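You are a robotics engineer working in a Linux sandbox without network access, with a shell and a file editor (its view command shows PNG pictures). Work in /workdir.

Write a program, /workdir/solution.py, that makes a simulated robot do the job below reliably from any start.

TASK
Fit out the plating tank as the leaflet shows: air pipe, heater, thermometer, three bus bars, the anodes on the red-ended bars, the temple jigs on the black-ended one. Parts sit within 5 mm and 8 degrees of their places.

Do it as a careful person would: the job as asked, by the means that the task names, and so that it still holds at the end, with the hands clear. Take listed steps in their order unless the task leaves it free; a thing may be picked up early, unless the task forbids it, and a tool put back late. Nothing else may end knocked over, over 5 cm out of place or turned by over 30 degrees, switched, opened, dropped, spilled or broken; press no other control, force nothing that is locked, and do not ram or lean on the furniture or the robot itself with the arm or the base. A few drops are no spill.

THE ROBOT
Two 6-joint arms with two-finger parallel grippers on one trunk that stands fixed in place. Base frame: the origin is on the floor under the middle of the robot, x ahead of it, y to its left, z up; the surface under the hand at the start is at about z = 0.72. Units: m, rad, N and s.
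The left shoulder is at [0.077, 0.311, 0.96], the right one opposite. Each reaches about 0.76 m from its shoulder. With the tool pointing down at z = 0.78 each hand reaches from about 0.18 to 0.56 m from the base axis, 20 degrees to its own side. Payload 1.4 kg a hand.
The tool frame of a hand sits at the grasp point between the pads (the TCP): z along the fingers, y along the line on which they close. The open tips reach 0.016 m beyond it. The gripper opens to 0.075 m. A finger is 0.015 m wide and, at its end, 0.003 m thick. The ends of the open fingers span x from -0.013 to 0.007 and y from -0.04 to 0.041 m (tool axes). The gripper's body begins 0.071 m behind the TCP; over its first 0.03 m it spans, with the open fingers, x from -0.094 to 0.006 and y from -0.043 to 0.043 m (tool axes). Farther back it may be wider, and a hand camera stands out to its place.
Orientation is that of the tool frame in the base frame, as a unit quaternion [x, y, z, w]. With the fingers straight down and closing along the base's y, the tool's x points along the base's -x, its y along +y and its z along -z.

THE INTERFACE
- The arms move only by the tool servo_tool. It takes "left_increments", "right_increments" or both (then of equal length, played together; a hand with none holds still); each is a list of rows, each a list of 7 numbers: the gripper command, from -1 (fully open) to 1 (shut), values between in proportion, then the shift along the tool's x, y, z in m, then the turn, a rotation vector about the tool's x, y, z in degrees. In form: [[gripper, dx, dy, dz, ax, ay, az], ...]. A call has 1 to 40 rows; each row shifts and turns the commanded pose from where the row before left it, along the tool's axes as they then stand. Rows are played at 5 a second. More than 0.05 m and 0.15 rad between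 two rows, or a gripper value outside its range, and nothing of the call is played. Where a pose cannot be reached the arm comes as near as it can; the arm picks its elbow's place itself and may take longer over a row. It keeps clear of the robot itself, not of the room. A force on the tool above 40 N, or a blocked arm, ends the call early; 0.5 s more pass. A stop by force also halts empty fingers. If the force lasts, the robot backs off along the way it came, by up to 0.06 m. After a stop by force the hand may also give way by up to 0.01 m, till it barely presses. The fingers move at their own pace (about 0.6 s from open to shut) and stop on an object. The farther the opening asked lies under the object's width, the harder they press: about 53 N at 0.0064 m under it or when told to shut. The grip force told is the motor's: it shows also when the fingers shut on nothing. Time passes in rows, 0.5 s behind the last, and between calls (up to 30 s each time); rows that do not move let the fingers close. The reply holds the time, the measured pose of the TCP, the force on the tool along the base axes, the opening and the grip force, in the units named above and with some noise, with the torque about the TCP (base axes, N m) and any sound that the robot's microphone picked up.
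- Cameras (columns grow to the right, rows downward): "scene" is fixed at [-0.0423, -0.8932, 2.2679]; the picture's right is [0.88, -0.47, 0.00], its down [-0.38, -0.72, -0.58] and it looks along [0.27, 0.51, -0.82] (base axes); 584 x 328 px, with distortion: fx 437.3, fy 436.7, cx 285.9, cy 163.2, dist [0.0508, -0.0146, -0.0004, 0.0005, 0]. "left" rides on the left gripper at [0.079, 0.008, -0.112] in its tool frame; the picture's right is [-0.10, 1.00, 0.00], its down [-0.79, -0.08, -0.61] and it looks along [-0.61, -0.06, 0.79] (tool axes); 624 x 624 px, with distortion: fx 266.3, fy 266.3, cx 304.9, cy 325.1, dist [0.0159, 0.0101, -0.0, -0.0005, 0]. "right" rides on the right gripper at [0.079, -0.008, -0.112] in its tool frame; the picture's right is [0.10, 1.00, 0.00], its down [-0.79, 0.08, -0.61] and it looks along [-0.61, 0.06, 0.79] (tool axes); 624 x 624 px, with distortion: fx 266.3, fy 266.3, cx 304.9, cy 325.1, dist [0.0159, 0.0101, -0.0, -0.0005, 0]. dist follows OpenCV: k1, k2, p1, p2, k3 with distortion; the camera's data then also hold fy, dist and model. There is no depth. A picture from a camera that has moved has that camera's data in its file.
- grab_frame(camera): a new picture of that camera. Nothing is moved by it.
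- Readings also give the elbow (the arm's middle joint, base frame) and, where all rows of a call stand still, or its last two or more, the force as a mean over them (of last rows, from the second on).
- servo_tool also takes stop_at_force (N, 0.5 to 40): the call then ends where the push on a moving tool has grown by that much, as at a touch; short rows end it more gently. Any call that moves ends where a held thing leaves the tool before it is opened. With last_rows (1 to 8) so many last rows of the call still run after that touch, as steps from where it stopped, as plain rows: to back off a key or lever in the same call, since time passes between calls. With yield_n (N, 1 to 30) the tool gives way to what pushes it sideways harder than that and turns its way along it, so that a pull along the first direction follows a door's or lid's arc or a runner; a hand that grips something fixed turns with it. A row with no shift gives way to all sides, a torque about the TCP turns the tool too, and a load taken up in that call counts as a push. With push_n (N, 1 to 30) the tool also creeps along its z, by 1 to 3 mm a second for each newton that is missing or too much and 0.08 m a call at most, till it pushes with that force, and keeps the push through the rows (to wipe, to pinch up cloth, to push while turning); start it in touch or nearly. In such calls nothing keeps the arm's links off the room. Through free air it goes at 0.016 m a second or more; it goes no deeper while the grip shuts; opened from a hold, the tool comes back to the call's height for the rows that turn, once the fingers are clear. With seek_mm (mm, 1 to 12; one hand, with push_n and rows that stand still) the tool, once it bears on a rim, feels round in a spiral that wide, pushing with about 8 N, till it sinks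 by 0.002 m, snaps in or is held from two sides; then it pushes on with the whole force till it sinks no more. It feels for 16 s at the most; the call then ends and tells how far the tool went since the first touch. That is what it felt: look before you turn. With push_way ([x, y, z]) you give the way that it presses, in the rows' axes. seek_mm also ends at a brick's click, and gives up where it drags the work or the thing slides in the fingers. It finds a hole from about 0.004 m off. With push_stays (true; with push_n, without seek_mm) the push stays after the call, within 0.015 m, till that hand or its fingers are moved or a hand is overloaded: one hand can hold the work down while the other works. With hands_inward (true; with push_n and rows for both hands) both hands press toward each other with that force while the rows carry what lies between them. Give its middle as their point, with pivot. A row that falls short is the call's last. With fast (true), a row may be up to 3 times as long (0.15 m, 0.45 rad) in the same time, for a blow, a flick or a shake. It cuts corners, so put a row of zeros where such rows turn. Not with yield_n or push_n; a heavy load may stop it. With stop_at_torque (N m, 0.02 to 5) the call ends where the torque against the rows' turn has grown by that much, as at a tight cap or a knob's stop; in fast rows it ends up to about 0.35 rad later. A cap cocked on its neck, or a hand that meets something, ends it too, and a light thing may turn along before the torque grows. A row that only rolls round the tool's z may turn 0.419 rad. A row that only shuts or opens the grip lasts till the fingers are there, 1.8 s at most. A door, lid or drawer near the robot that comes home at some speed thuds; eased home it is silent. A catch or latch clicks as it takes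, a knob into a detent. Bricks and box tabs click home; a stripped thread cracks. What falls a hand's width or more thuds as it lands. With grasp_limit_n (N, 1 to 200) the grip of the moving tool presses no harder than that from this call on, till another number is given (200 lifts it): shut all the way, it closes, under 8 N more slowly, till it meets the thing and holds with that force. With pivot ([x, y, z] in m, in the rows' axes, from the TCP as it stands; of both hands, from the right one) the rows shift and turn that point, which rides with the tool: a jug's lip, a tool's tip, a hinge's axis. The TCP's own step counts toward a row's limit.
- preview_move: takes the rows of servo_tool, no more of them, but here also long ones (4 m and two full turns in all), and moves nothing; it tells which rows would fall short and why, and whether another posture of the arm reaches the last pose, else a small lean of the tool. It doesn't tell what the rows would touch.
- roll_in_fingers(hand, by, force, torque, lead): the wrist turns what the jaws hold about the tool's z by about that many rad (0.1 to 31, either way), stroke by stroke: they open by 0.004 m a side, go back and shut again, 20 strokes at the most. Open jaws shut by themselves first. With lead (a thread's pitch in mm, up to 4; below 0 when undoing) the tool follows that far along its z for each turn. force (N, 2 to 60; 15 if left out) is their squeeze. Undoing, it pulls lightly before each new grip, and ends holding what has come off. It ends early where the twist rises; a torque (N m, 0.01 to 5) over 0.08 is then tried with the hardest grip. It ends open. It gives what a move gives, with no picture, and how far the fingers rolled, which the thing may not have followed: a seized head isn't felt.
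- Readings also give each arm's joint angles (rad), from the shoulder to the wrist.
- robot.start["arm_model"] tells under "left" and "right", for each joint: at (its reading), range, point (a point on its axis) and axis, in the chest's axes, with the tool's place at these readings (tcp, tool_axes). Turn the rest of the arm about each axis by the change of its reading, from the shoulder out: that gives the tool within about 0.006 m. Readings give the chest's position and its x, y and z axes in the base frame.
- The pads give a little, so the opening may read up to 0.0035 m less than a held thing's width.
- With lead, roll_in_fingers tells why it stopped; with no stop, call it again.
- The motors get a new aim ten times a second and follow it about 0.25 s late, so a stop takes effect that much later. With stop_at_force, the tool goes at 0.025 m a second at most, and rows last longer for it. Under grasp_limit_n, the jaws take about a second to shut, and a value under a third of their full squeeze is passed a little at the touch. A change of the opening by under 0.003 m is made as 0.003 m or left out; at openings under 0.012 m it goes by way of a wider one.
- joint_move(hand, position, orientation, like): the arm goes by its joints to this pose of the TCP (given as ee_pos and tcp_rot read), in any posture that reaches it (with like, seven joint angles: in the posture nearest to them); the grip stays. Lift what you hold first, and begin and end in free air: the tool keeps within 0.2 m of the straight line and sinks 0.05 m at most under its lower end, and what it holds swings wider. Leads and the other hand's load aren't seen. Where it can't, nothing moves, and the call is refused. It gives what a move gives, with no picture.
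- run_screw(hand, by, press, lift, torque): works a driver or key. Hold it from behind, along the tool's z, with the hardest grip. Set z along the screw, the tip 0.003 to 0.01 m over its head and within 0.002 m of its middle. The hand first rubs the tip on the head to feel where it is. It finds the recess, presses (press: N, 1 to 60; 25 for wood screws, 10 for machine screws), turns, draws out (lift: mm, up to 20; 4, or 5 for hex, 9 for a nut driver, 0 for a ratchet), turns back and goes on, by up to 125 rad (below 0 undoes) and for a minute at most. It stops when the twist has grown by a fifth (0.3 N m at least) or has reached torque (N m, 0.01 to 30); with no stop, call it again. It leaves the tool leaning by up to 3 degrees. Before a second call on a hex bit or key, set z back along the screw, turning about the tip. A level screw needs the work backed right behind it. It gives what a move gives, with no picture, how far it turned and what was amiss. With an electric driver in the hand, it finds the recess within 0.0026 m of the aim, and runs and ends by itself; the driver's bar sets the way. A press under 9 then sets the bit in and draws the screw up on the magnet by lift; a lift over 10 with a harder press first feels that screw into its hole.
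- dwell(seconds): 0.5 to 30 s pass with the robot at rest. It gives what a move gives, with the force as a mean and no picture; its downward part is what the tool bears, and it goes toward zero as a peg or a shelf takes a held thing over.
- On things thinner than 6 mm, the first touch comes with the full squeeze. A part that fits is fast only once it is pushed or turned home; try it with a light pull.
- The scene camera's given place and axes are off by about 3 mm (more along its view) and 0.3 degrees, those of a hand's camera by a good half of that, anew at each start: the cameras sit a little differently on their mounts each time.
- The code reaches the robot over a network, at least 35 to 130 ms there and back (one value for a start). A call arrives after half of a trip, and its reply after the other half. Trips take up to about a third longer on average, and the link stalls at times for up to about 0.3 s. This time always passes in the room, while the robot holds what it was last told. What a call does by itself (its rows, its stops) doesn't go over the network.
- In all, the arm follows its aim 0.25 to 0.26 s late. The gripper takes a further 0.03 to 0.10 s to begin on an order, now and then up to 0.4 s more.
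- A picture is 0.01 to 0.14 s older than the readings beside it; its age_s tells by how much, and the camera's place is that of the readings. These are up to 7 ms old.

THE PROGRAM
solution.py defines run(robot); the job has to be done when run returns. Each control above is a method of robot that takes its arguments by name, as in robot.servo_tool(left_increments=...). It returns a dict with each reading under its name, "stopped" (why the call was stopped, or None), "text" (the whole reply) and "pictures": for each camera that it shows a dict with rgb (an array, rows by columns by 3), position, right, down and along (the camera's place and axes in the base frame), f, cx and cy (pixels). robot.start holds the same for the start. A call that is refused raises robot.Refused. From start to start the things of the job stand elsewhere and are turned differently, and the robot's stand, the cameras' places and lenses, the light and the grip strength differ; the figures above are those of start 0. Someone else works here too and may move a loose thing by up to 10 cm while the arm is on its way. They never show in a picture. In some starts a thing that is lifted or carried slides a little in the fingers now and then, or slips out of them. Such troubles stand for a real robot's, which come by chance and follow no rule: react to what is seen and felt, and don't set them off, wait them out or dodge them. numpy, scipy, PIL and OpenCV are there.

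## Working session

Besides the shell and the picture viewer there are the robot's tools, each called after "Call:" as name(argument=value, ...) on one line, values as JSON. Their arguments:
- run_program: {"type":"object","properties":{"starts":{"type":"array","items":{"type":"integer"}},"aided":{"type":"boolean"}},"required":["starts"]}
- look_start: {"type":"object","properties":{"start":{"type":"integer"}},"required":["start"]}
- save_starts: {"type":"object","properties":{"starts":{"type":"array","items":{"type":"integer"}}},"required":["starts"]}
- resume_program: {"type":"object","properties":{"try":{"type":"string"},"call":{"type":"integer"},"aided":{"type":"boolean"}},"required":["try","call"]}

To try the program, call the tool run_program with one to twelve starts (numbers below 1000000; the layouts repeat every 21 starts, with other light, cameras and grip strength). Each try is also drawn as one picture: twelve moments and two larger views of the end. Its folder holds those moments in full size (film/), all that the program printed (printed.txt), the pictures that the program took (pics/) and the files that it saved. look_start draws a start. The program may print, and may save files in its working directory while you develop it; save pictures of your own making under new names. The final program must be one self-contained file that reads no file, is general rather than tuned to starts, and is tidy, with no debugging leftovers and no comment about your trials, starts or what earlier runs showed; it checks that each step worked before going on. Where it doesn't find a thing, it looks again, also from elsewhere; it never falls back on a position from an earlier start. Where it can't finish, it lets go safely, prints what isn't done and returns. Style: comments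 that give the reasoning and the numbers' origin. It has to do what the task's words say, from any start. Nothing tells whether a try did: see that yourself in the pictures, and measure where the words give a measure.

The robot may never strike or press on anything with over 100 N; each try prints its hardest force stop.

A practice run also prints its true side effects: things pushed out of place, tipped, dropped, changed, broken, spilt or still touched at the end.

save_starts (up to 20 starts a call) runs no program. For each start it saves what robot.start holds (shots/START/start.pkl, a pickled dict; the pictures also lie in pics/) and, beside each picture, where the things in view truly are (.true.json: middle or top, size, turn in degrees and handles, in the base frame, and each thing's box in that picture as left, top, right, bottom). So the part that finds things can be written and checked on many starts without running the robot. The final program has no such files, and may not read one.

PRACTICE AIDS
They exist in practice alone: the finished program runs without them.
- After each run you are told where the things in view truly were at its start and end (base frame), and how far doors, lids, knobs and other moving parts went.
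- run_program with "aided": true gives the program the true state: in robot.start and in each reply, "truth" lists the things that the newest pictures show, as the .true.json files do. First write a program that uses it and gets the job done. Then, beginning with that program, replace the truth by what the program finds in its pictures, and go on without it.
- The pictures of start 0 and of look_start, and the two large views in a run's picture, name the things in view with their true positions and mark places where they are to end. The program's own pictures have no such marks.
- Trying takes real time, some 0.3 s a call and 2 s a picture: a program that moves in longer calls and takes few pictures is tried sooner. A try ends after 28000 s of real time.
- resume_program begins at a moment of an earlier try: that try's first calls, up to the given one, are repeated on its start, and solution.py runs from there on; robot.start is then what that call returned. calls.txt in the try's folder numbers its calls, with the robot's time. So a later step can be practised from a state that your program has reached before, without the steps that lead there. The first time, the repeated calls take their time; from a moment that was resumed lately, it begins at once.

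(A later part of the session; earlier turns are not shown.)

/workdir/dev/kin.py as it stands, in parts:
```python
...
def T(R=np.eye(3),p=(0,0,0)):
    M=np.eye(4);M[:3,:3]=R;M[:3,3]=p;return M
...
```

View /workdir/v/a.png

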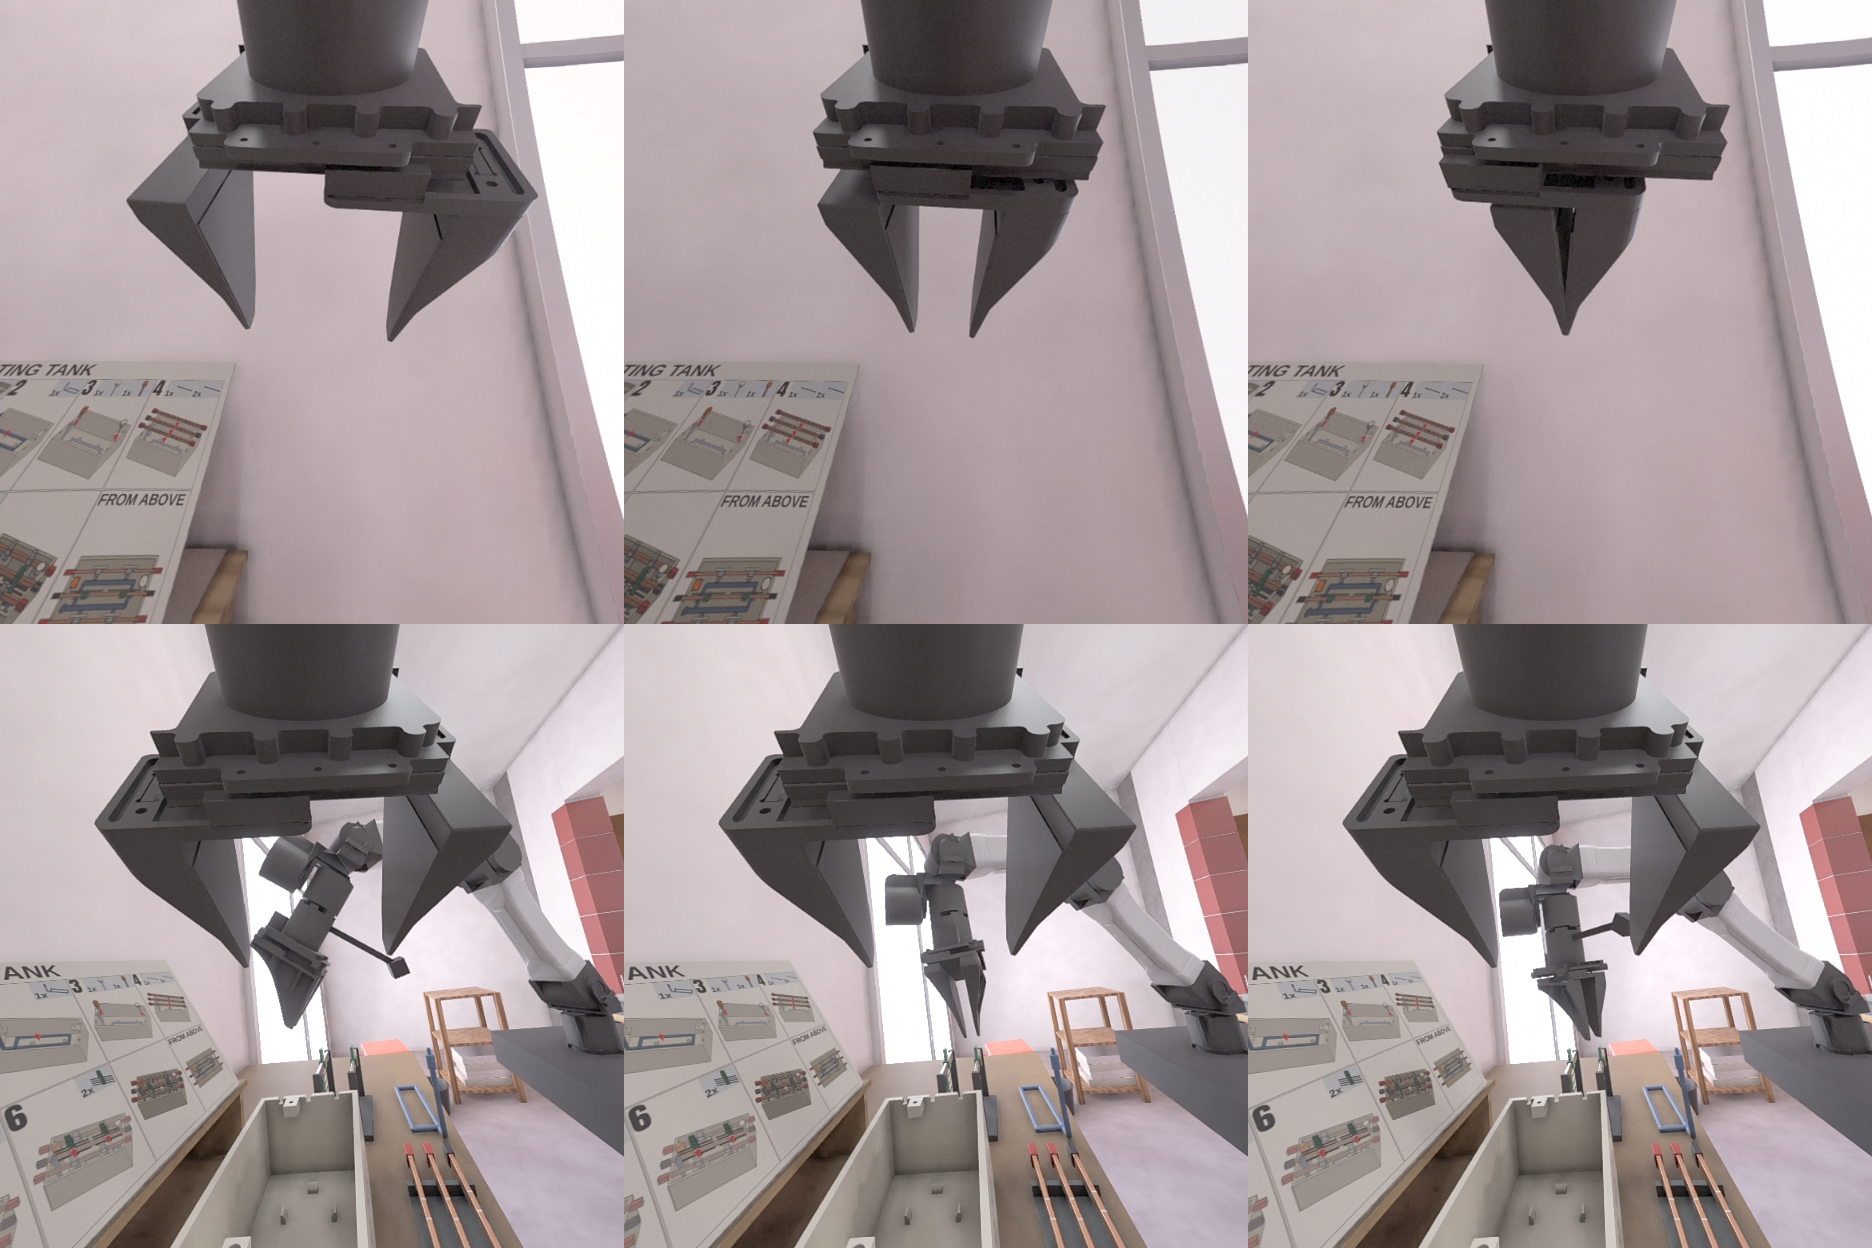

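```bash
cd /workdir
mkdir -p src; cat > src/10_geometry.py <<'E'
import itertools

import cv2
import numpy as np
from scipy.spatial import ConvexHull, cKDTree
from scipy.spatial.transform import Rotation

MM = 1e-3
TABLE = 0.72


# ---------------------------------------------------------------- rigid poses

def pose(R=np.eye(3), p=(0, 0, 0)):
    M = np.eye(4)
    M[:3, :3], M[:3, 3] = R, p
    return M


def shift(x=0.0, y=0.0, z=0.0):
    """A pure shift, in millimetres."""
    return pose(p=np.array([x, y, z]) * MM)


def rot(vector):
    return cv2.Rodrigues(np.asarray(vector, float))[0]


def rotvec(R):
    return Rotation.from_matrix(R[:3, :3]).as_rotvec()


def turn(axis, degrees):
    """A pure turn about 'x', 'y' or 'z'."""
    return pose(rot(np.eye(3)["xyz".index(axis)] * np.radians(degrees)))


def inv(M):
    return pose(M[:3, :3].T, -M[:3, :3].T @ M[:3, 3])


def apply(M, points):
    return np.asarray(points) @ M[:3, :3].T + M[:3, 3]


def unit(v):
    return v / np.maximum(np.linalg.norm(v, axis=-1, keepdims=True), 1e-12)


def twist(x, pivot):
    """The motion that turns by x[3:] about the pivot and then shifts by x[:3]."""
    R = rot(x[3:])
    return pose(R, pivot - R @ pivot + x[:3])


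def angle_between(A, B):
    return np.degrees(np.linalg.norm(rotvec(A[:3, :3].T @ B[:3, :3])))


def distance(A, B):
    return np.linalg.norm(A[:3, 3] - B[:3, 3])


def yaw_of(M):
    return np.degrees(np.arctan2(M[1, 0], M[0, 0]))


def on_table(x, y, yaw):
    return pose(p=(x, y, TABLE)) @ turn("z", yaw)


# --------------------------------------------------------------------- shapes

class Solid:
    """The convex hull of some points (mm), with sample points along its edges.

    A sample is (point, tangent, radius, two face normals). Its radius is zero on a
    crease; on a cylinder it is the signed way from the axis out to the outline."""

    def __init__(self, points, creases=True):
        self.corners = np.array(points, float) * MM
        planes = ConvexHull(self.corners).equations
        first = [i for i, p in enumerate(planes) if (planes[:i, :3] @ p[:3] < 1 - 1e-7).all()]
        self.planes = planes[first]
        self.samples = []
        if creases:
            on = np.abs(self.corners @ self.planes[:, :3].T + self.planes[:, 3]) < 1e-7
            for i, j in itertools.combinations(range(len(on)), 2):
                faces = self.planes[on[i] & on[j], :3]
                if len(faces) == 2:
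                    self.samples += line(points[i], points[j], 0, *faces)


def line(a, b, radius=0, n1=(0, 0, 0), n2=(0, 0, 0), step=2.5):
    a, b = np.array(a, float), np.array(b, float)
    count = max(1, int(np.linalg.norm(b - a) / step + 0.37))
    return [np.r_[(a + (b - a) * (k + 0.5) / count) * MM, unit(b - a), radius * MM, n1, n2]
            for k in range(count)]


def spokes(axis, count):
    e1 = unit(np.cross(axis, np.eye(3)[np.argmin(np.abs(axis) + [0, 0.01, 0.02])]))
    t = np.arange(count)[:, None] * 2 * np.pi / count
    return np.cos(t) * e1 + np.sin(t) * np.cross(axis, e1)


def circle(centre, radius, axis=(0, 0, 1)):
    return [np.r_[(np.array(centre) + radius * e) * MM, np.cross(axis, e), 0, e, axis]
            for e in spokes(np.array(axis, float), max(10, int(2.6 * radius + 0.37)))]


def box(x, y, z, creases=True):
    return Solid(list(itertools.product(x, y, z)), creases)


def prism(x, outline, creases=True):
    """An outline in (y, z), drawn out from x[0] to x[1]."""
    return Solid([(a, y, z) for a in x for y, z in outline], creases)


def rod(a, b, radius, rims=""):
    a, b = np.array(a, float), np.array(b, float)
    axis = unit(b - a)
    solid = Solid([end + radius * e for end in (a, b) for e in spokes(axis, 10)], False)
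    solid.samples = line(a, b, radius) + line(a, b, -radius)
    if "a" in rims:
        solid.samples += circle(a, radius, -axis)
    if "b" in rims:
        solid.samples += circle(b, radius, axis)
    return solid


class Shape:
    """A union of solids, plus marks: edge samples that belong to no solid."""

    def __init__(self, solids, marks=()):
        self.solids = solids
        self.planes = np.tile([0, 0, 1.0, -1e3], (len(solids), 12, 1))
        for row, solid in zip(self.planes, solids):
            row[:len(solid.planes)] = solid.planes
        self.centres = np.array([s.corners.mean(0) for s in solids])
        self.radii = np.array([np.linalg.norm(s.corners - c, axis=1).max()
                               for s, c in zip(solids, self.centres)])
        self.corners = np.vstack([s.corners for s in solids])
        samples = np.array([x for s in solids for x in s.samples] + list(marks)).reshape(-1, 13)
        # A seam between two flush solids is no edge. Of the four quadrants round
        # a true edge, one (convex) or three (concave) are filled.
        p, n1, n2 = samples[:, :3], samples[:, 7:10], samples[:, 10:]
        a, b = unit(n1 - n2), unit(n1 + n2)
        side1 = unit(n1 - n2 * (n1 * n2).sum(1, keepdims=True)) - 0.3 * n2
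        side2 = unit(n2 - n1 * (n1 * n2).sum(1, keepdims=True)) - 0.3 * n1
        filled = sum((self.depth(p + 0.2 * MM * d) < 0).astype(int) for d in (side1, side2, b))
        self.keep = (filled % 2 == 0) | ~a.any(1)
        self.all = samples
        self.samples = samples[self.keep, :7]

    def depth(self, points):
        """A lower bound of each point's distance from the shape; below zero inside."""
        d = np.einsum("nk,sfk->nsf", points, self.planes[..., :3]) + self.planes[..., 3]
        return d.max(2).min(1)

    def hides(self, eye, points, grow=-0.25 * MM):
        """Which of the points this shape hides from the eye (all in its own frame)."""
        rays, to = points - eye, self.centres - eye
        t = np.clip(rays @ to.T / (rays * rays).sum(1, keepdims=True), 0, 1)
        miss = (to * to).sum(1) - 2 * t * (rays @ to.T) + t * t * (rays * rays).sum(1, keepdims=True)
        i, s = np.nonzero(miss < (self.radii + abs(grow)) ** 2)
        slope = np.einsum("nfk,nk->nf", self.planes[s, :, :3], rays[i])
        t = -(self.planes[..., :3] @ eye + self.planes[..., 3] - grow)[s] / np.where(slope == 0, 1e-12, slope)
        enter = np.where(slope < 0, t, 0).max(1)
        leave = np.where(slope >= 0, t, 1).min(1)
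        hidden = np.zeros(len(points), bool)
        hidden[i[np.maximum(enter, 0) < np.minimum(leave, 1)]] = True
        return hidden
E
cat > dev/build.sh <<'E'
cd /workdir; python3 - "$@" <<'P'
import glob,sys
parts=[open(f).read().strip('\n') for f in sorted(glob.glob('src/*.py'))]
open('dev/lib.py','w').write('\n\n\n'.join(parts)+'\n')
extra=[open(f).read() for f in sys.argv[1:] if f!='final']
if sys.argv[1:]: open('solution.py','w').write('\n\n\n'.join(parts+extra)+'\n')
P
E
cat > dev/t6.py <<'E'
import pickle,sys,cv2;sys.path.insert(0,'dev')
from kin import *
np.set_printoptions(precision=1,suppress=True,linewidth=160)
C=T(np.array([[0.0963,0.9954,0.0002],[-0.7868,0.0762,-0.6125],[-0.6097,0.0589,0.7904]]).T,[0.0785,-0.008,-0.1123])
K=np.array([[266.3,0,304.9],[0,266.3,325.1],[0,0,1]]);D=np.array([0.0159,0.0101,0,-0.0005,0])
def ray(x,y):
    u=cv2.undistortPoints(np.array([[[623-x,623-y]]],float),K,D)[0,0];d=C[:3,:3]@np.r_[u,1];return d/np.linalg.norm(d)
def tri(obs,sg):
    A=np.zeros((3,3));b=np.zeros(3)
    for w,x,y in obs:
        d=ray(x,y);P=np.eye(3)-np.outer(d,d);A+=P;b+=P@(C[:3,3]-[0,sg*w/2e3,0])
    return np.linalg.solve(A,b)*1e3
print('tip+',tri([(75,249,328),(30,289,331),(0,316,334)],1))
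print('tip-',tri([(75,390,340),(30,348.5,337),(0,320,334)],-1))
print('outer+',tri([(75,127,202),(30,194,205),(0,243,208)],1))
print('inner+',tri([(75,185,205),(30,255,208)],1))
print('outer-',tri([(75,537,196),(30,452,188),(0,395,184)],-1))
print('carriage',tri([(75,325,203),(30,246,197),(0,200,193)],-1))
ims=[(255*(cv2.imread(f'm/{n}.png')[::-1,::-1]/255.)**0.5).astype(np.uint8) for n in ['see0','see1']]
cv2.imwrite('v/a.png',np.hstack([cv2.resize(ims[0][185:425,235:425],None,fx=4,fy=4,interpolation=cv2.INTER_CUBIC),cv2.resize(ims[1][185:425,235:425],None,fx=4,fy=4,interpolation=cv2.INTER_CUBIC)]))
E
python3 dev/t6.py
```

```text
tip+ [ 4.9  0.2 15.2]
tip- [ 5.7 -2.2 14.2]
outer+ [  7.9  22.7 -63.4]
inner+ [  7.6   3.6 -63.4]
outer- [  6.8 -22.5 -72.5]
carriage [  9.2  34.4 -68.2]
```

View /workdir/v/a.png

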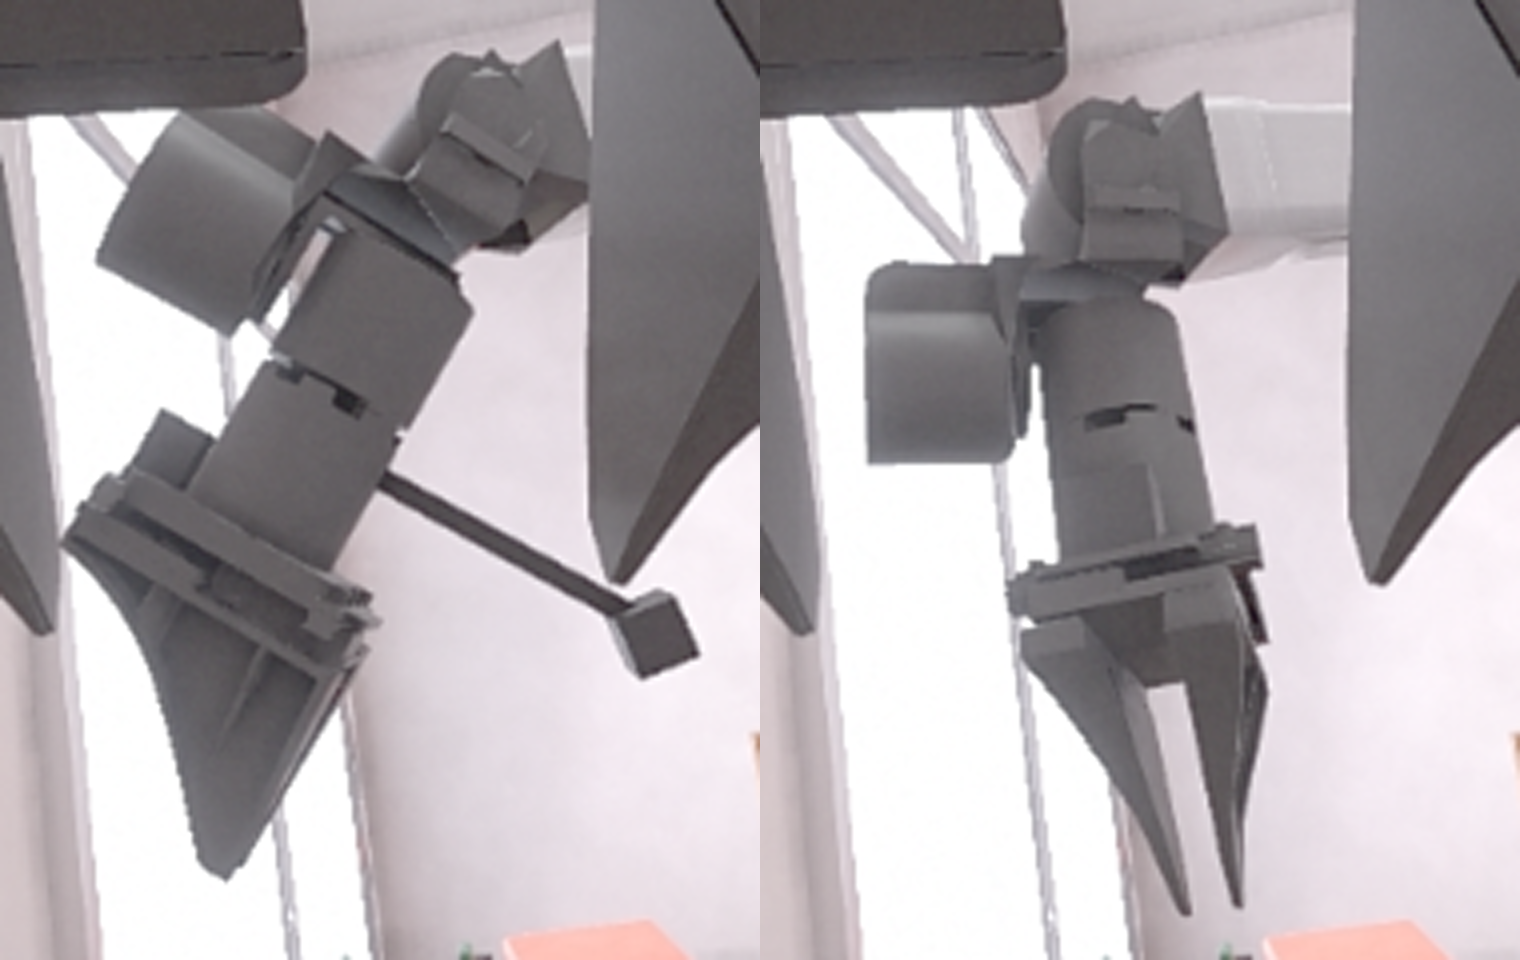

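```bash
cd /workdir; cat > src/30_vision.py <<'E'
# --------------------------------------------------------------------- vision

BINS = 12  # edge directions, 15 degrees apart


class View:
    """One undistorted picture with its edge points and the pose of its camera."""

    def __init__(self, picture):
        rgb = picture["rgb"]
        self.height, self.width = rgb.shape[:2]
        self.f = np.array([picture["f"], picture.get("fy", picture["f"])])
        self.c = np.array([picture["cx"], picture["cy"]])
        K = np.array([[self.f[0], 0, self.c[0]], [0, self.f[1], self.c[1]], [0, 0, 1]])
        mx, my = cv2.initUndistortRectifyMap(K, np.array(picture.get("dist", np.zeros(5)), float),
                                             None, K, (self.width, self.height), cv2.CV_32FC1)
        self.rgb = cv2.remap(rgb.astype(np.float32), mx, my, cv2.INTER_CUBIC,
                             borderMode=cv2.BORDER_REPLICATE).clip(1, 255)
        self.usable = (mx > 3) & (my > 3) & (mx < self.width - 4) & (my < self.height - 4)
        axes = np.array([picture["right"], picture["down"], picture["along"]], float).T
        self.pose = pose(Rotation.from_matrix(axes).as_matrix(), picture["position"])
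        self._find_edges()
        self._gaps = None

    def _find_edges(self):
        # The square root evens out the contrast of dark and bright things. Colour is
        # grainier than brightness, so it is smoothed more and counts for less.
        root = np.sqrt(self.rgb)
        grey = root @ np.float32([0.3, 0.55, 0.15])
        layers = [(grey, 0.8), (0.7 * (root[..., 0] - root[..., 1]), 1.1),
                  (0.5 * (root[..., 2] - grey), 1.1)]
        xx = yy = xy = 0
        for layer, sigma in layers:
            layer = cv2.GaussianBlur(layer, (0, 0), sigma)
            gx, gy = cv2.Scharr(layer, -1, 1, 0) / 32, cv2.Scharr(layer, -1, 0, 1) / 32
            xx, yy, xy = xx + gx * gx, yy + gy * gy, xy + gx * gy
        power = np.sqrt((xx + yy + np.hypot(xx - yy, 2 * xy)) / 2)
        angle = np.arctan2(2 * cv2.blur(xy, (3, 3)), cv2.blur(xx - yy, (3, 3))) / 2
        nx, ny = np.cos(angle), np.sin(angle)
        x, y = np.meshgrid(np.arange(self.width, dtype=np.float32), np.arange(self.height, dtype=np.float32))
        ahead, behind = (cv2.remap(power, x + s * nx, y + s * ny, cv2.INTER_CUBIC) for s in (1, -1))
        floor = max(2.8 * np.median(power), 0.05)  # most pixels show grain alone
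        peak = (power > ahead) & (power >= behind) & (power > floor) & self.usable
        off = 0.5 * (behind - ahead)[peak] / (behind + ahead - 2 * power)[peak]
        self.edge_xy = np.c_[x[peak] + off * nx[peak], y[peak] + off * ny[peak]]
        self.edge_angle = angle[peak]
        self.edge_weight = np.minimum(power[peak] / (3 * floor), 1)
        self.tree = cKDTree(self._key(self.edge_xy, self.edge_angle))

    @staticmethod
    def _key(xy, angle):
        """Place and direction as one point, so that 15 degrees count as 2.5 pixels."""
        return np.c_[xy, 5 * np.cos(2 * angle), 5 * np.sin(2 * angle)]

    def match(self, xy, normal, within):
        """For each model point: way to the nearest like edge along the normal, and its weight."""
        angle = np.arctan2(normal[:, 1], normal[:, 0])
        gap, i = self.tree.query(self._key(xy, angle), distance_upper_bound=within + 3)
        i = np.where(np.isfinite(gap), i, 0)
        good = np.isfinite(gap) & (np.cos(2 * (self.edge_angle[i] - angle)) > 0.72)
        return ((self.edge_xy[i] - xy) * normal).sum(1), good * self.edge_weight[i]

    def response(self, sigma):
        """Per direction, how near an edge is, less the local mean so that clutter earns nothing."""
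        if self._gaps is None:
            x, y = np.round(self.edge_xy).astype(int).T
            self._gaps = []
            for k in range(BINS):
                near = (np.cos(2 * (self.edge_angle - k * np.pi / BINS)) > 0.88) & (self.edge_weight > 0.45)
                free = np.ones((self.height, self.width), np.uint8)
                free[y[near], x[near]] = 0
                self._gaps.append(np.minimum(cv2.distanceTransform(free, cv2.DIST_L2, 3), 99))
        maps = [np.exp(-0.5 * (gap / sigma) ** 2) for gap in self._gaps]
        return np.array([m - cv2.blur(m, (41, 41)) for m in maps])

    def pixels(self, camera_points):
        return camera_points[..., :2] / np.maximum(camera_points[..., 2:], 1e-3) * self.f + self.c

    def project(self, points):
        return self.pixels(apply(inv(self.pose), points))

    def inside(self, xy):
        x, y = np.round(xy.clip(-1, 9999)).astype(int).T
        within = (x >= 0) & (y >= 0) & (x < self.width) & (y < self.height)
        return within & self.usable[y * within, x * within]

    def outline(self, samples):
        """Camera-frame points, their pixels and their normals, for samples (point, tangent, radius)."""
        to_camera = inv(self.pose)
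        p, t = apply(to_camera, samples[:, :3]), samples[:, 3:6] @ to_camera[:3, :3].T
        p = p + samples[:, 6:7] * unit(np.cross(t, p))
        along = t[:, :2] * p[:, 2:] - p[:, :2] * t[:, 2:]
        return p, self.pixels(p), unit(along[:, ::-1] * [-1, 1])

    def visible(self, things, others=()):
        """The edge samples of the things (shape, pose) that this view shows, in the room's frame."""
        samples = np.vstack([moved(shape.samples, M) for shape, M in things])
        p, xy, _ = self.outline(samples)
        tangent = samples[:, 3:6] @ self.pose[:3, :3]
        slant = np.linalg.norm(np.cross(tangent, unit(p)), axis=1)
        # Samples crowd together on far or foreshortened edges: keep one per 2 pixels or so.
        spacing = 2.5 * MM * slant * self.f[0] / np.maximum(p[:, 2], 1e-3)
        keep = (p[:, 2] > 0.02) & self.inside(xy) & (np.arange(len(p)) * 0.618 % 1 < spacing / 2)
        samples, points = samples[keep], apply(self.pose, p[keep])
        keep = ~self.hidden(points, things) & ~self.hidden(points, others, 0.5 * MM)
        return samples[keep]

    def hidden(self, points, things, grow=-0.25 * MM):
        hidden = np.zeros(len(points), bool)
        for shape, M in things:
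            hidden |= shape.hides(apply(inv(M), self.pose[:3, 3]), apply(inv(M), points), grow)
        return hidden

    def support(self, samples):
        """The share of the samples that have an edge within about a pixel."""
        if not len(samples):
            return 0.0
        _, xy, normal = self.outline(samples)
        gap, weight = self.match(xy, normal, 1.5)
        return float(np.mean(np.exp(-0.5 * (gap / 0.8) ** 2) * (weight > 0)))

    def fit(self, samples, frame, slack, scales=(4, 2, 1, 0.6)):
        """The rigid motion that lays the samples on the picture's edges, and its covariance.

        slack is the expected error along (mm) and about (degrees) the axes of frame."""
        slack = np.r_[np.array(slack[:3]) * MM, np.radians(slack[3:])]
        axes = np.kron(np.eye(2), frame[:3, :3])
        prior = axes @ np.diag(slack ** -2.0) @ axes.T
        pivot, x, normal_matrix = frame[:3, 3], np.zeros(6), prior
        for scale in scales if len(samples) else ():
            for _ in range(5):
                p, xy, normal = self.outline(moved(samples, twist(x, pivot)))
                gap, weight = self.match(xy, normal, 2.5 * scale)
                # Neighbouring samples share their errors, so each counts for a fifth.
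                weight = 0.2 * weight / (1 + (gap / scale) ** 2) ** 2 / scale ** 2
                pull = np.c_[normal * self.f, -(normal * (xy - self.c)).sum(1)] / p[:, 2:]
                pull = pull @ self.pose[:3, :3].T
                J = np.c_[pull, np.cross(apply(self.pose, p) - pivot - x[:3], pull)]
                normal_matrix = J.T * weight @ J + prior
                step = np.linalg.solve(normal_matrix, J.T @ (weight * gap) - prior @ x)
                x = x + step
                if np.abs(J @ step).max() < 0.1 * scale:
                    break
        return twist(x, pivot), axes.T @ np.linalg.inv(normal_matrix) @ axes

    def scores(self, samples, motions, maps):
        """For many rigid motions at once, how well the moved samples meet edges."""
        samples = samples[::max(1, len(samples) // 200)]
        p, _, _ = self.outline(samples)
        ends = np.stack([apply(self.pose, p), apply(self.pose, p) + MM * samples[:, 3:6]])
        result = []
        for batch in np.array_split(inv(self.pose) @ np.array(motions), len(motions) // 2000 + 1):
            xy, to = self.pixels(ends[:, None] @ batch[:, :3, :3].transpose(0, 2, 1) + batch[:, None, :3, 3])
            k = np.round(np.arctan2(*((to - xy) * [1, -1]).transpose(2, 0, 1)) * BINS / np.pi).astype(int) % BINS
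            x = np.round(xy[..., 0].clip(0, self.width - 1)).astype(int)
            y = np.round(xy[..., 1].clip(0, self.height - 1)).astype(int)
            result.append((maps[k, y, x] * self.usable[y, x]).mean(1))
        return np.concatenate(result)

    def colours(self, points, others=()):
        """The colours at those of the points that can be seen."""
        xy = self.project(points)
        x, y = np.round(xy[self.inside(xy) & ~self.hidden(points, others)]).astype(int).T
        return self.rgb[y, x]


def moved(samples, M):
    return np.c_[apply(M, samples[:, :3]), samples[:, 3:6] @ M[:3, :3].T, samples[:, 6]]


def best_apart(scores, grid, gap, count):
    """Indices of the best scores whose grid points lie at least gap apart."""
    scores, chosen = scores.copy(), []
    while len(chosen) < count and np.isfinite(scores.max()):
        chosen.append(int(scores.argmax()))
        scores[np.linalg.norm(grid - grid[chosen[-1]], axis=1) < gap] = -np.inf
    return chosen
E
cat > dev/models.py <<'E'
from lib import *
class D(dict):
    __getattr__=dict.__getitem__
P=D(L=133,W=83,H=118,wall=8,floor=8,nd=9,nw=4,cw=2,ch=3,sx=100,sy0=15,sy1=37,sz=102,sx2=100,hr=7,tr=3.5,hx=112,hy=26,pitch=48,
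    stw=7,sth=8,stv=31,stu=87,stt=4,
    sb=8,sW=60,pu=10,pv=7,sH=120,rt=118,rh=14,rv=35,rw=3,aL=82,jL=74,api=72,jpi=64,
    hw=9,hg=4,ht=3,tt=3,tabh=27,lip=12,top=3,ap0=20,ap1=95,apw=25,apt=5,as1=42,
    j1=95,jz0=32,jdz=18,jr=1.5,jy=8,jw=52,
    hL=55,hW=30,hH=104,hb=6,bw=15,bh=20,hp=8,hpw=15,hu=25,
    cr=12,chh=29,kr=7,kh=36,rr=6,rl=80,nr=7,nh=12,dr=13,dh=28,sr=2.5,sl=84,
    bh2=7,bt=3,bc=136,be=160,bcw=6,bch=10,
    rL=104,rW=44,rH=18,rb=4,rx=96,rs=4,rsz=13,
    pr=5,pa=80,pb=24,pru=108,pc0=120,pc1=142,pcr=8,pnr=3.5,pn=154,pz=5)
def tank(p):
    l,w=p.L-p.wall,p.W-p.wall;n=p.H-p.nd
    S=[box((-l,l),(-w,w),(0,p.floor))];M=[]
    for s in(-1,1):
        S+=[box((-l,l),(s*w,s*p.W),(0,p.H)),box((s*l,s*p.L),(-p.W,p.W),(0,n))]
        x=(s*l,s*p.L)
        for t in(-1,1):
            a,b=p.nw,p.pitch-p.nw
            S.append(prism(x,[(t*a,n),(t*a,p.H-p.ch),(t*(a+p.cw),p.H),(t*(b-p.cw),p.H),(t*b,p.H-p.ch),(t*b,n)]))
            a=p.pitch+p.nw
            S.append(prism(x,[(t*a,n),(t*a,p.H-p.ch),(t*(a+p.cw),p.H),(t*p.W,p.H),(t*p.W,n)]))
        S.append(box((s*(p.sx if s<0 else p.sx2),s*l),(p.sy0,p.sy1),(p.sz,p.H)))
        M+=circle((s*p.hx,p.hy,p.H),p.hr if s<0 else p.tr)
        o=lambda a:[(s*a,p.floor),(s*a,p.floor+p.stt),(s*(a+p.stw/2),p.floor+p.sth),(s*(a+p.stw),p.floor+p.sth),(s*(a+p.stw),p.floor)]
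        for u in(-50,50): S.append(prism((u-6,u+6),o(p.stv)))
        S.append(Solid([(y,x,z) for x in(-8,8) for y,z in o(p.stu)]))
    return Shape(S,M)
def stand(p,L,pi):
    S=[box((-L,L),(-p.sW,p.sW),(0,p.sb))]
    for v in(-p.rv,p.rv):
        S.append(box((-pi,pi),(v-p.rw,v+p.rw),(p.rt-p.rh,p.rt)))
        for s in(-1,1):S.append(box((s*pi,s*(pi+p.pu)),(v-p.pv,v+p.pv),(p.sb,p.sH)))
    return Shape(S)
def hook(p,end):
    x=(-p.hw,p.hw);o=p.hg+p.ht
    return [box(x,(-p.tt,p.tt),(p.top,p.tabh)),box(x,(-o,o),(0,p.top)),box(x,(p.hg,o),(-end,0)),
            prism(x,[(-p.hg,0),(-o,0),(-o,-p.lip),(-p.hg,-p.lip+5)])]
def anode(p):
    o=p.hg+p.ht
    return Shape(hook(p,p.as1)+[box((-p.apw,p.apw),(o,o+p.apt),(-p.ap1,-p.ap0))])
def jig(p):
    return Shape(hook(p,p.j1)+[rod((-p.jw,p.jy,-p.jz0-k*p.jdz),(p.jw,p.jy,-p.jz0-k*p.jdz),p.jr) for k in range(4)])
def holder(p):
    i=p.hL-p.hp
    return Shape([box((-p.hL,p.hL),(-p.hW,p.hW),(0,p.hb)),box((-i,i),(-p.bw,p.bw),(p.hH-p.bh,p.hH))]+[box((s*i,s*p.hL),(-p.bw,p.bw),(p.hb,p.hH)) for s in(-1,1)])
Z=lambda z:(0,0,z)
def heater(p): return Shape([rod(Z(0),Z(p.chh),p.cr,'ab'),rod(Z(p.chh),Z(p.kh),p.kr,'b'),rod(Z(-p.rl),Z(0),p.rr)])
def thermo(p): return Shape([rod(Z(0),Z(p.nh),p.nr,'a'),rod(Z(p.nh),Z(p.dh),p.dr,'ab'),rod(Z(-p.sl),Z(0),p.sr)])
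def bar(p): return Shape([box((-p.bc,p.bc),(-p.bt,p.bt),(-p.bh2,p.bh2))]+[box((s*p.bc,s*p.be),(-p.bcw,p.bcw),(-p.bch,p.bch)) for s in(-1,1)])
def rest(p):
    S=[box((-p.rL,p.rL),(-p.rW,p.rW),(0,p.rb))]
    for s in(-1,1):
        x=(s*p.rx,s*p.rL);S.append(box(x,(-p.rW,p.rW),(p.rb,p.rsz)))
        for a,b in[(-p.rW,-30-p.rs),(-30+p.rs,-p.rs),(p.rs,30-p.rs),(30+p.rs,p.rW)]:S.append(box(x,(a,b),(p.rsz,p.rH)))
    return Shape(S)
def pipe(p):
    a,b,z,u=p.pa,p.pb,p.pz,-p.pru
    return Shape([rod((-a,b,z),(a,b,z),p.pr),rod((u,-b,z),(a,-b,z),p.pr),rod((-a,-b,z),(-a,b,z),p.pr),rod((a,-b,z),(a,b,z),p.pr),
      rod((u,-b,z),(u,-b,p.pc0),p.pr),rod((u,-b,p.pc0),(u,-b,p.pc1),p.pcr,'ab'),rod((u,-b,p.pc1),(u,-b,p.pn),p.pnr,'b')])
MAKE=dict(tank=tank,astand=lambda p:stand(p,p.aL,p.api),jstand=lambda p:stand(p,p.jL,p.jpi),anode=anode,jig=jig,holder=holder,heater=heater,thermo=thermo,bar=bar,rest=rest,pipe=pipe)
def finger(s):
    def sec(z,x,t,i=0): return [(a,s*y,z) for a in(x,6) for y in(i,t)]
    return Shape([Solid(sec(16,-5,2.5)+sec(-30,-33,12),False),Solid(sec(-30,-33,12)+sec(-62,-62,23),False),box((-92,8),(-s*35,s*23),(-74,-66),False),box((-92,8),(0,s*23),(-66,-61),False)])
FING=[finger(1),finger(-1)]
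BODY=Shape([box((-94,9),(-44,44),(-90,-71),False),rod((-44,0,-90),(-44,0,-200),31)])
def gripper(M,w): return [(BODY,M),(FING[0],M@shift(y=w/2/MM)),(FING[1],M@shift(y=-w/2/MM))]
E
cat > dev/viz.py <<'E'
from lib import *
def draw(view,groups,s=2,box_=None,gam=0.7,flip=True):
    im=cv2.resize((255*(view.rgb[...,::-1]/255)**gam).astype(np.uint8),None,fx=s,fy=s,interpolation=cv2.INTER_CUBIC)
    for smp in groups:
        if not len(smp):continue
        _,xy,n=view.outline(smp);gap,w=view.match(xy,n,1.5)
        for p,g,k in zip(xy,gap,w):
            cv2.circle(im,tuple(np.round(((p+.5)*s-.5)*16).astype(int)),16 if s>1.4 else 9,(0,255,0) if k>0 and abs(g)<1 else (0,0,255),-1,cv2.LINE_AA,4)
    if flip:im=im[::-1,::-1]
    if box_:x0,y0,x1,y1=[int(b*s) for b in box_];im=im[y0:y1,x0:x1]
    return np.ascontiguousarray(im)
def sheet(path,ims,cols):
    h=max(i.shape[0] for i in ims);w=max(i.shape[1] for i in ims);rows=-(-len(ims)//cols)
    O=np.zeros((h*rows,w*cols,3),np.uint8)
    for k,i in enumerate(ims):O[k//cols*h:k//cols*h+i.shape[0],k%cols*w:k%cols*w+i.shape[1]]=i
    cv2.imwrite(path,O)
def read_pose(r,s): return pose(Rotation.from_quat(r[s+'_tcp_rot']).as_matrix(),r[s+'_ee_pos'])
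E
cat > dev/t7.py <<'E'
import pickle,sys,time;sys.path.insert(0,'dev')
from models import *;from viz import *
np.set_printoptions(precision=2,suppress=True,linewidth=160)
SH={k:f(P) for k,f in MAKE.items()}
print({k:len(s.samples) for k,s in SH.items()})
W=dict(tank=on_table(0.541,-0.099,-88),astand=on_table(0.526,0.199,-98),jstand=on_table(0.508,-0.377,-92),holder=on_table(0.382,0.196,-68),rest=on_table(0.362,-0.09,-88),pipe=on_table(0.354,-0.392,-86)@shift(15.5,1.5))
things={k:(k,M) for k,M in W.items()}
for i,(u,v) in enumerate([(-37,-35),(37,-35),(-37,35),(37,35)]):things[f'a{i}']=('anode',W['astand']@shift(u,v,118)@turn('x',-4))
for i,v in enumerate([-35,35]):things[f'j{i}']=('jig',W['jstand']@shift(0,v,118)@turn('x',-1))
for i,v in enumerate([-30,0,30]):things[f'b{i}']=('bar',W['rest']@shift(0,v,20))
things['heater']=('heater',W['holder']@shift(-25,0,104));things['thermo']=('thermo',W['holder']@shift(25,0,104))
def aim(view,smp):
    eye=view.pose
    g=np.array(list(itertools.product(np.arange(-8,8.1,.75),np.arange(-8,8.1,.75),np.arange(-6,6.1,1.5))))
    R=Rotation.from_rotvec(np.radians(g)@eye[:3,:3].T).as_matrix()
    mo=np.tile(np.eye(4),(len(g),1,1));mo[:,:3,:3]=R;mo[:,:3,3]=eye[:3,3]-R@eye[:3,3]
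    sc=view.scores(smp,mo,view.response(3))
    out=[]
    for i in best_apart(sc,g,2.5,4):
        m,_=view.fit(moved(smp,mo[i]),eye,(12,12,12,4,4,4),(6,3,1.5));m=m@mo[i]
        out.append((view.support(moved(smp,m)),m))
    return max(out,key=lambda o:o[0])
if __name__=='__main__':
    log=pickle.load(open('runs/005_start16/log.pkl','rb'))[1]+pickle.load(open('runs/006_start16/log.pkl','rb'))[1]
    res={};ims=[]
    for tag,side,G,r,f in log:
        if tag[:2] in('lf','gr','gl','se'):continue
        t0=time.time()
        v=View(f['pictures'][side]);M=read_pose(r,side);mount=inv(M)@v.pose
        all_=[(SH[k],X) for k,X in things.values()]
        smp=v.visible(all_,gripper(M,r[side+'_grip_width']))
        s,m=aim(v,smp);v.pose=inv(m)@v.pose
        for _ in range(2):
            smp=v.visible(all_,gripper(v.pose@inv(mount),r[side+'_grip_width']))
            m,_=v.fit(smp,v.pose,(12,12,12,4,4,4),(2,1,.6));v.pose=inv(m)@v.pose
        X=v.pose@inv(mount);res[tag]=v.pose
        print(tag,len(smp),'%.2f %.2f'%(s,v.support(smp)),'dp',(X-M)[:3,3]/MM,'rot tool',np.degrees(rotvec(inv(M)@X)),'%.1fs'%(time.time()-t0))
        if tag in('tk1','br0','jg3','an1','ht1','pp1'):ims.append(draw(v,[smp],1.5,(0,200,624,624)))
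    pickle.dump(res,open('m/cams.pkl','wb'));sheet('v/a.png',ims,2)
E
bash dev/build.sh; python3 dev/t7.py
```

```text
{'tank': 2298, 'astand': 1796, 'jstand': 1724, 'anode': 436, 'jig': 634, 'holder': 780, 'heater': 172, 'thermo': 174, 'bar': 640, 'rest': 776, 'pipe': 526}
tk0 1520 0.67 0.71 dp [-7.48 -7.29 -6.13] rot tool [0.75 3.11 2.19] 0.3s
tk1 2163 0.60 0.61 dp [-4.32 -6.03 -4.74] rot tool [0.2  3.18 1.67] 0.3s
tk2 2811 0.64 0.65 dp [-3.1  -6.11 -6.16] rot tool [-2.76  1.83  3.03] 0.3s
tk3 2131 0.60 0.60 dp [-1.34 -6.71 -9.19] rot tool [-2.64  1.73  4.05] 0.3s
tk4 1347 0.56 0.59 dp [-0.58 -6.7  -9.77] rot tool [-2.57  2.29  3.54] 0.2s
tk5 1608 0.51 0.54 dp [-0.19 -1.9  -6.02] rot tool [0.76 3.3  1.63] 0.3s
br0 3781 0.53 0.57 dp [-0.61 -5.9  -0.74] rot tool [1.87 2.49 1.72] 0.4s
br1 2320 0.52 0.57 dp [-0.03 -5.09 -5.98] rot tool [1.58 2.06 0.09] 0.3s
pp0 2916 0.65 0.65 dp [1.33 4.55 1.37] rot tool [-1.14  2.31  2.16] 0.3s
pp1 3291 0.65 0.65 dp [ 0.37  6.17 -7.22] rot tool [-1.67  2.35  2.45] 0.3s
pp2 3483 0.60 0.61 dp [4.4  6.92 4.02] rot tool [-1.86 -2.01  3.32] 0.4s
jg0 2981 0.60 0.61 dp [3.29 5.04 1.44] rot tool [-1.48 -1.9   3.96] 0.4s
jg1 3364 0.58 0.59 dp [1.84 3.7  0.27] rot tool [-1.78 -1.56  4.18] 0.4s
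jg4 1465 0.58 0.59 dp [ 2.15 -4.25 -2.3 ] rot tool [ 1.56  0.86 -0.49] 0.3s
jg2 1941 0.56 0.59 dp [-4.03  3.17 -3.36] rot tool [-1.15  2.64  2.07] 0.3s
jg3 2154 0.51 0.51 dp [ 0.51  5.19 -7.62] rot tool [-1.5   3.12  2.36] 0.3s
tk6 2665 0.53 0.69 dp [ -4.67 -10.84   4.64] rot tool [-1.2  -2.96 -1.28] 0.4s
an0 2144 0.56 0.57 dp [-1.72 -2.13  1.82] rot tool [ 0.93 -3.9  -2.5 ] 0.3s
an1 1926 0.55 0.58 dp [-2.39 -3.02 12.48] rot tool [ 0.63 -3.75 -2.26] 0.3s
an2 3024 0.57 0.59 dp [-3.87  3.69  2.68] rot tool [-3.04  0.3   1.5 ] 0.4s
an3 2870 0.57 0.59 dp [-4.67  2.17  8.7 ] rot tool [-2.48 -1.46  0.92] 0.4s
an4 2943 0.57 0.58 dp [-4.63  2.13  3.79] rot tool [-2.96  0.19  1.16] 0.4s
ht0 2988 0.59 0.59 dp [ 1.13 -4.65  1.89] rot tool [ 1.55 -3.52 -1.97] 0.4s
ht1 2494 0.58 0.60 dp [-3.21 -7.21  9.17] rot tool [ 2.51 -2.58 -3.56] 0.3s
ht2 4015 0.54 0.55 dp [-3.72 -3.77 12.05] rot tool [-0.6  -3.96 -1.16] 0.4s
s0 909 0.71 0.71 dp [ -0.92  -4.58 -11.15] rot tool [0.51 3.14 1.08] 0.2s
s3 908 0.72 0.71 dp [ -0.82  -4.96 -11.08] rot tool [0.4  3.13 1.05] 0.2s
s8 873 0.71 0.72 dp [  0.31  -6.7  -10.23] rot tool [0.69 2.97 1.22] 0.2s
s13 901 0.72 0.72 dp [ -0.76  -3.85 -11.32] rot tool [0.45 3.17 0.96] 0.2s
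s18 921 0.72 0.72 dp [ -0.39  -5.38 -11.43] rot tool [0.45 3.16 1.03] 0.2s
s23 868 0.71 0.71 dp [ -0.85  -4.17 -10.83] rot tool [0.37 3.   0.97] 0.2s
s28 854 0.72 0.73 dp [ -0.64  -3.86 -10.18] rot tool [0.41 2.95 0.99] 0.2s
s33 862 0.72 0.72 dp [ -0.53  -4.14 -11.6 ] rot tool [0.44 3.09 0.96] 0.2s
s34 858 0.71 0.71 dp [  0.36  -6.91 -10.56] rot tool [0.6  2.96 1.11] 0.2s
s35 903 0.73 0.73 dp [ -1.16  -4.11 -11.51] rot tool [0.54 3.15 0.95] 0.2s
s36 932 0.74 0.74 dp [  0.1   -6.44 -11.52] rot tool [0.68 3.15 1.11] 0.2s
s37 856 0.71 0.72 dp [ -0.68  -3.68 -10.19] rot tool [0.48 2.93 0.94] 0.2s
s38 851 0.70 0.71 dp [ -0.94  -4.16 -10.25] rot tool [0.4  2.96 0.95] 0.2s
s39 862 0.73 0.73 dp [  0.31  -6.34 -11.63] rot tool [0.64 3.07 1.12] 0.2s
```

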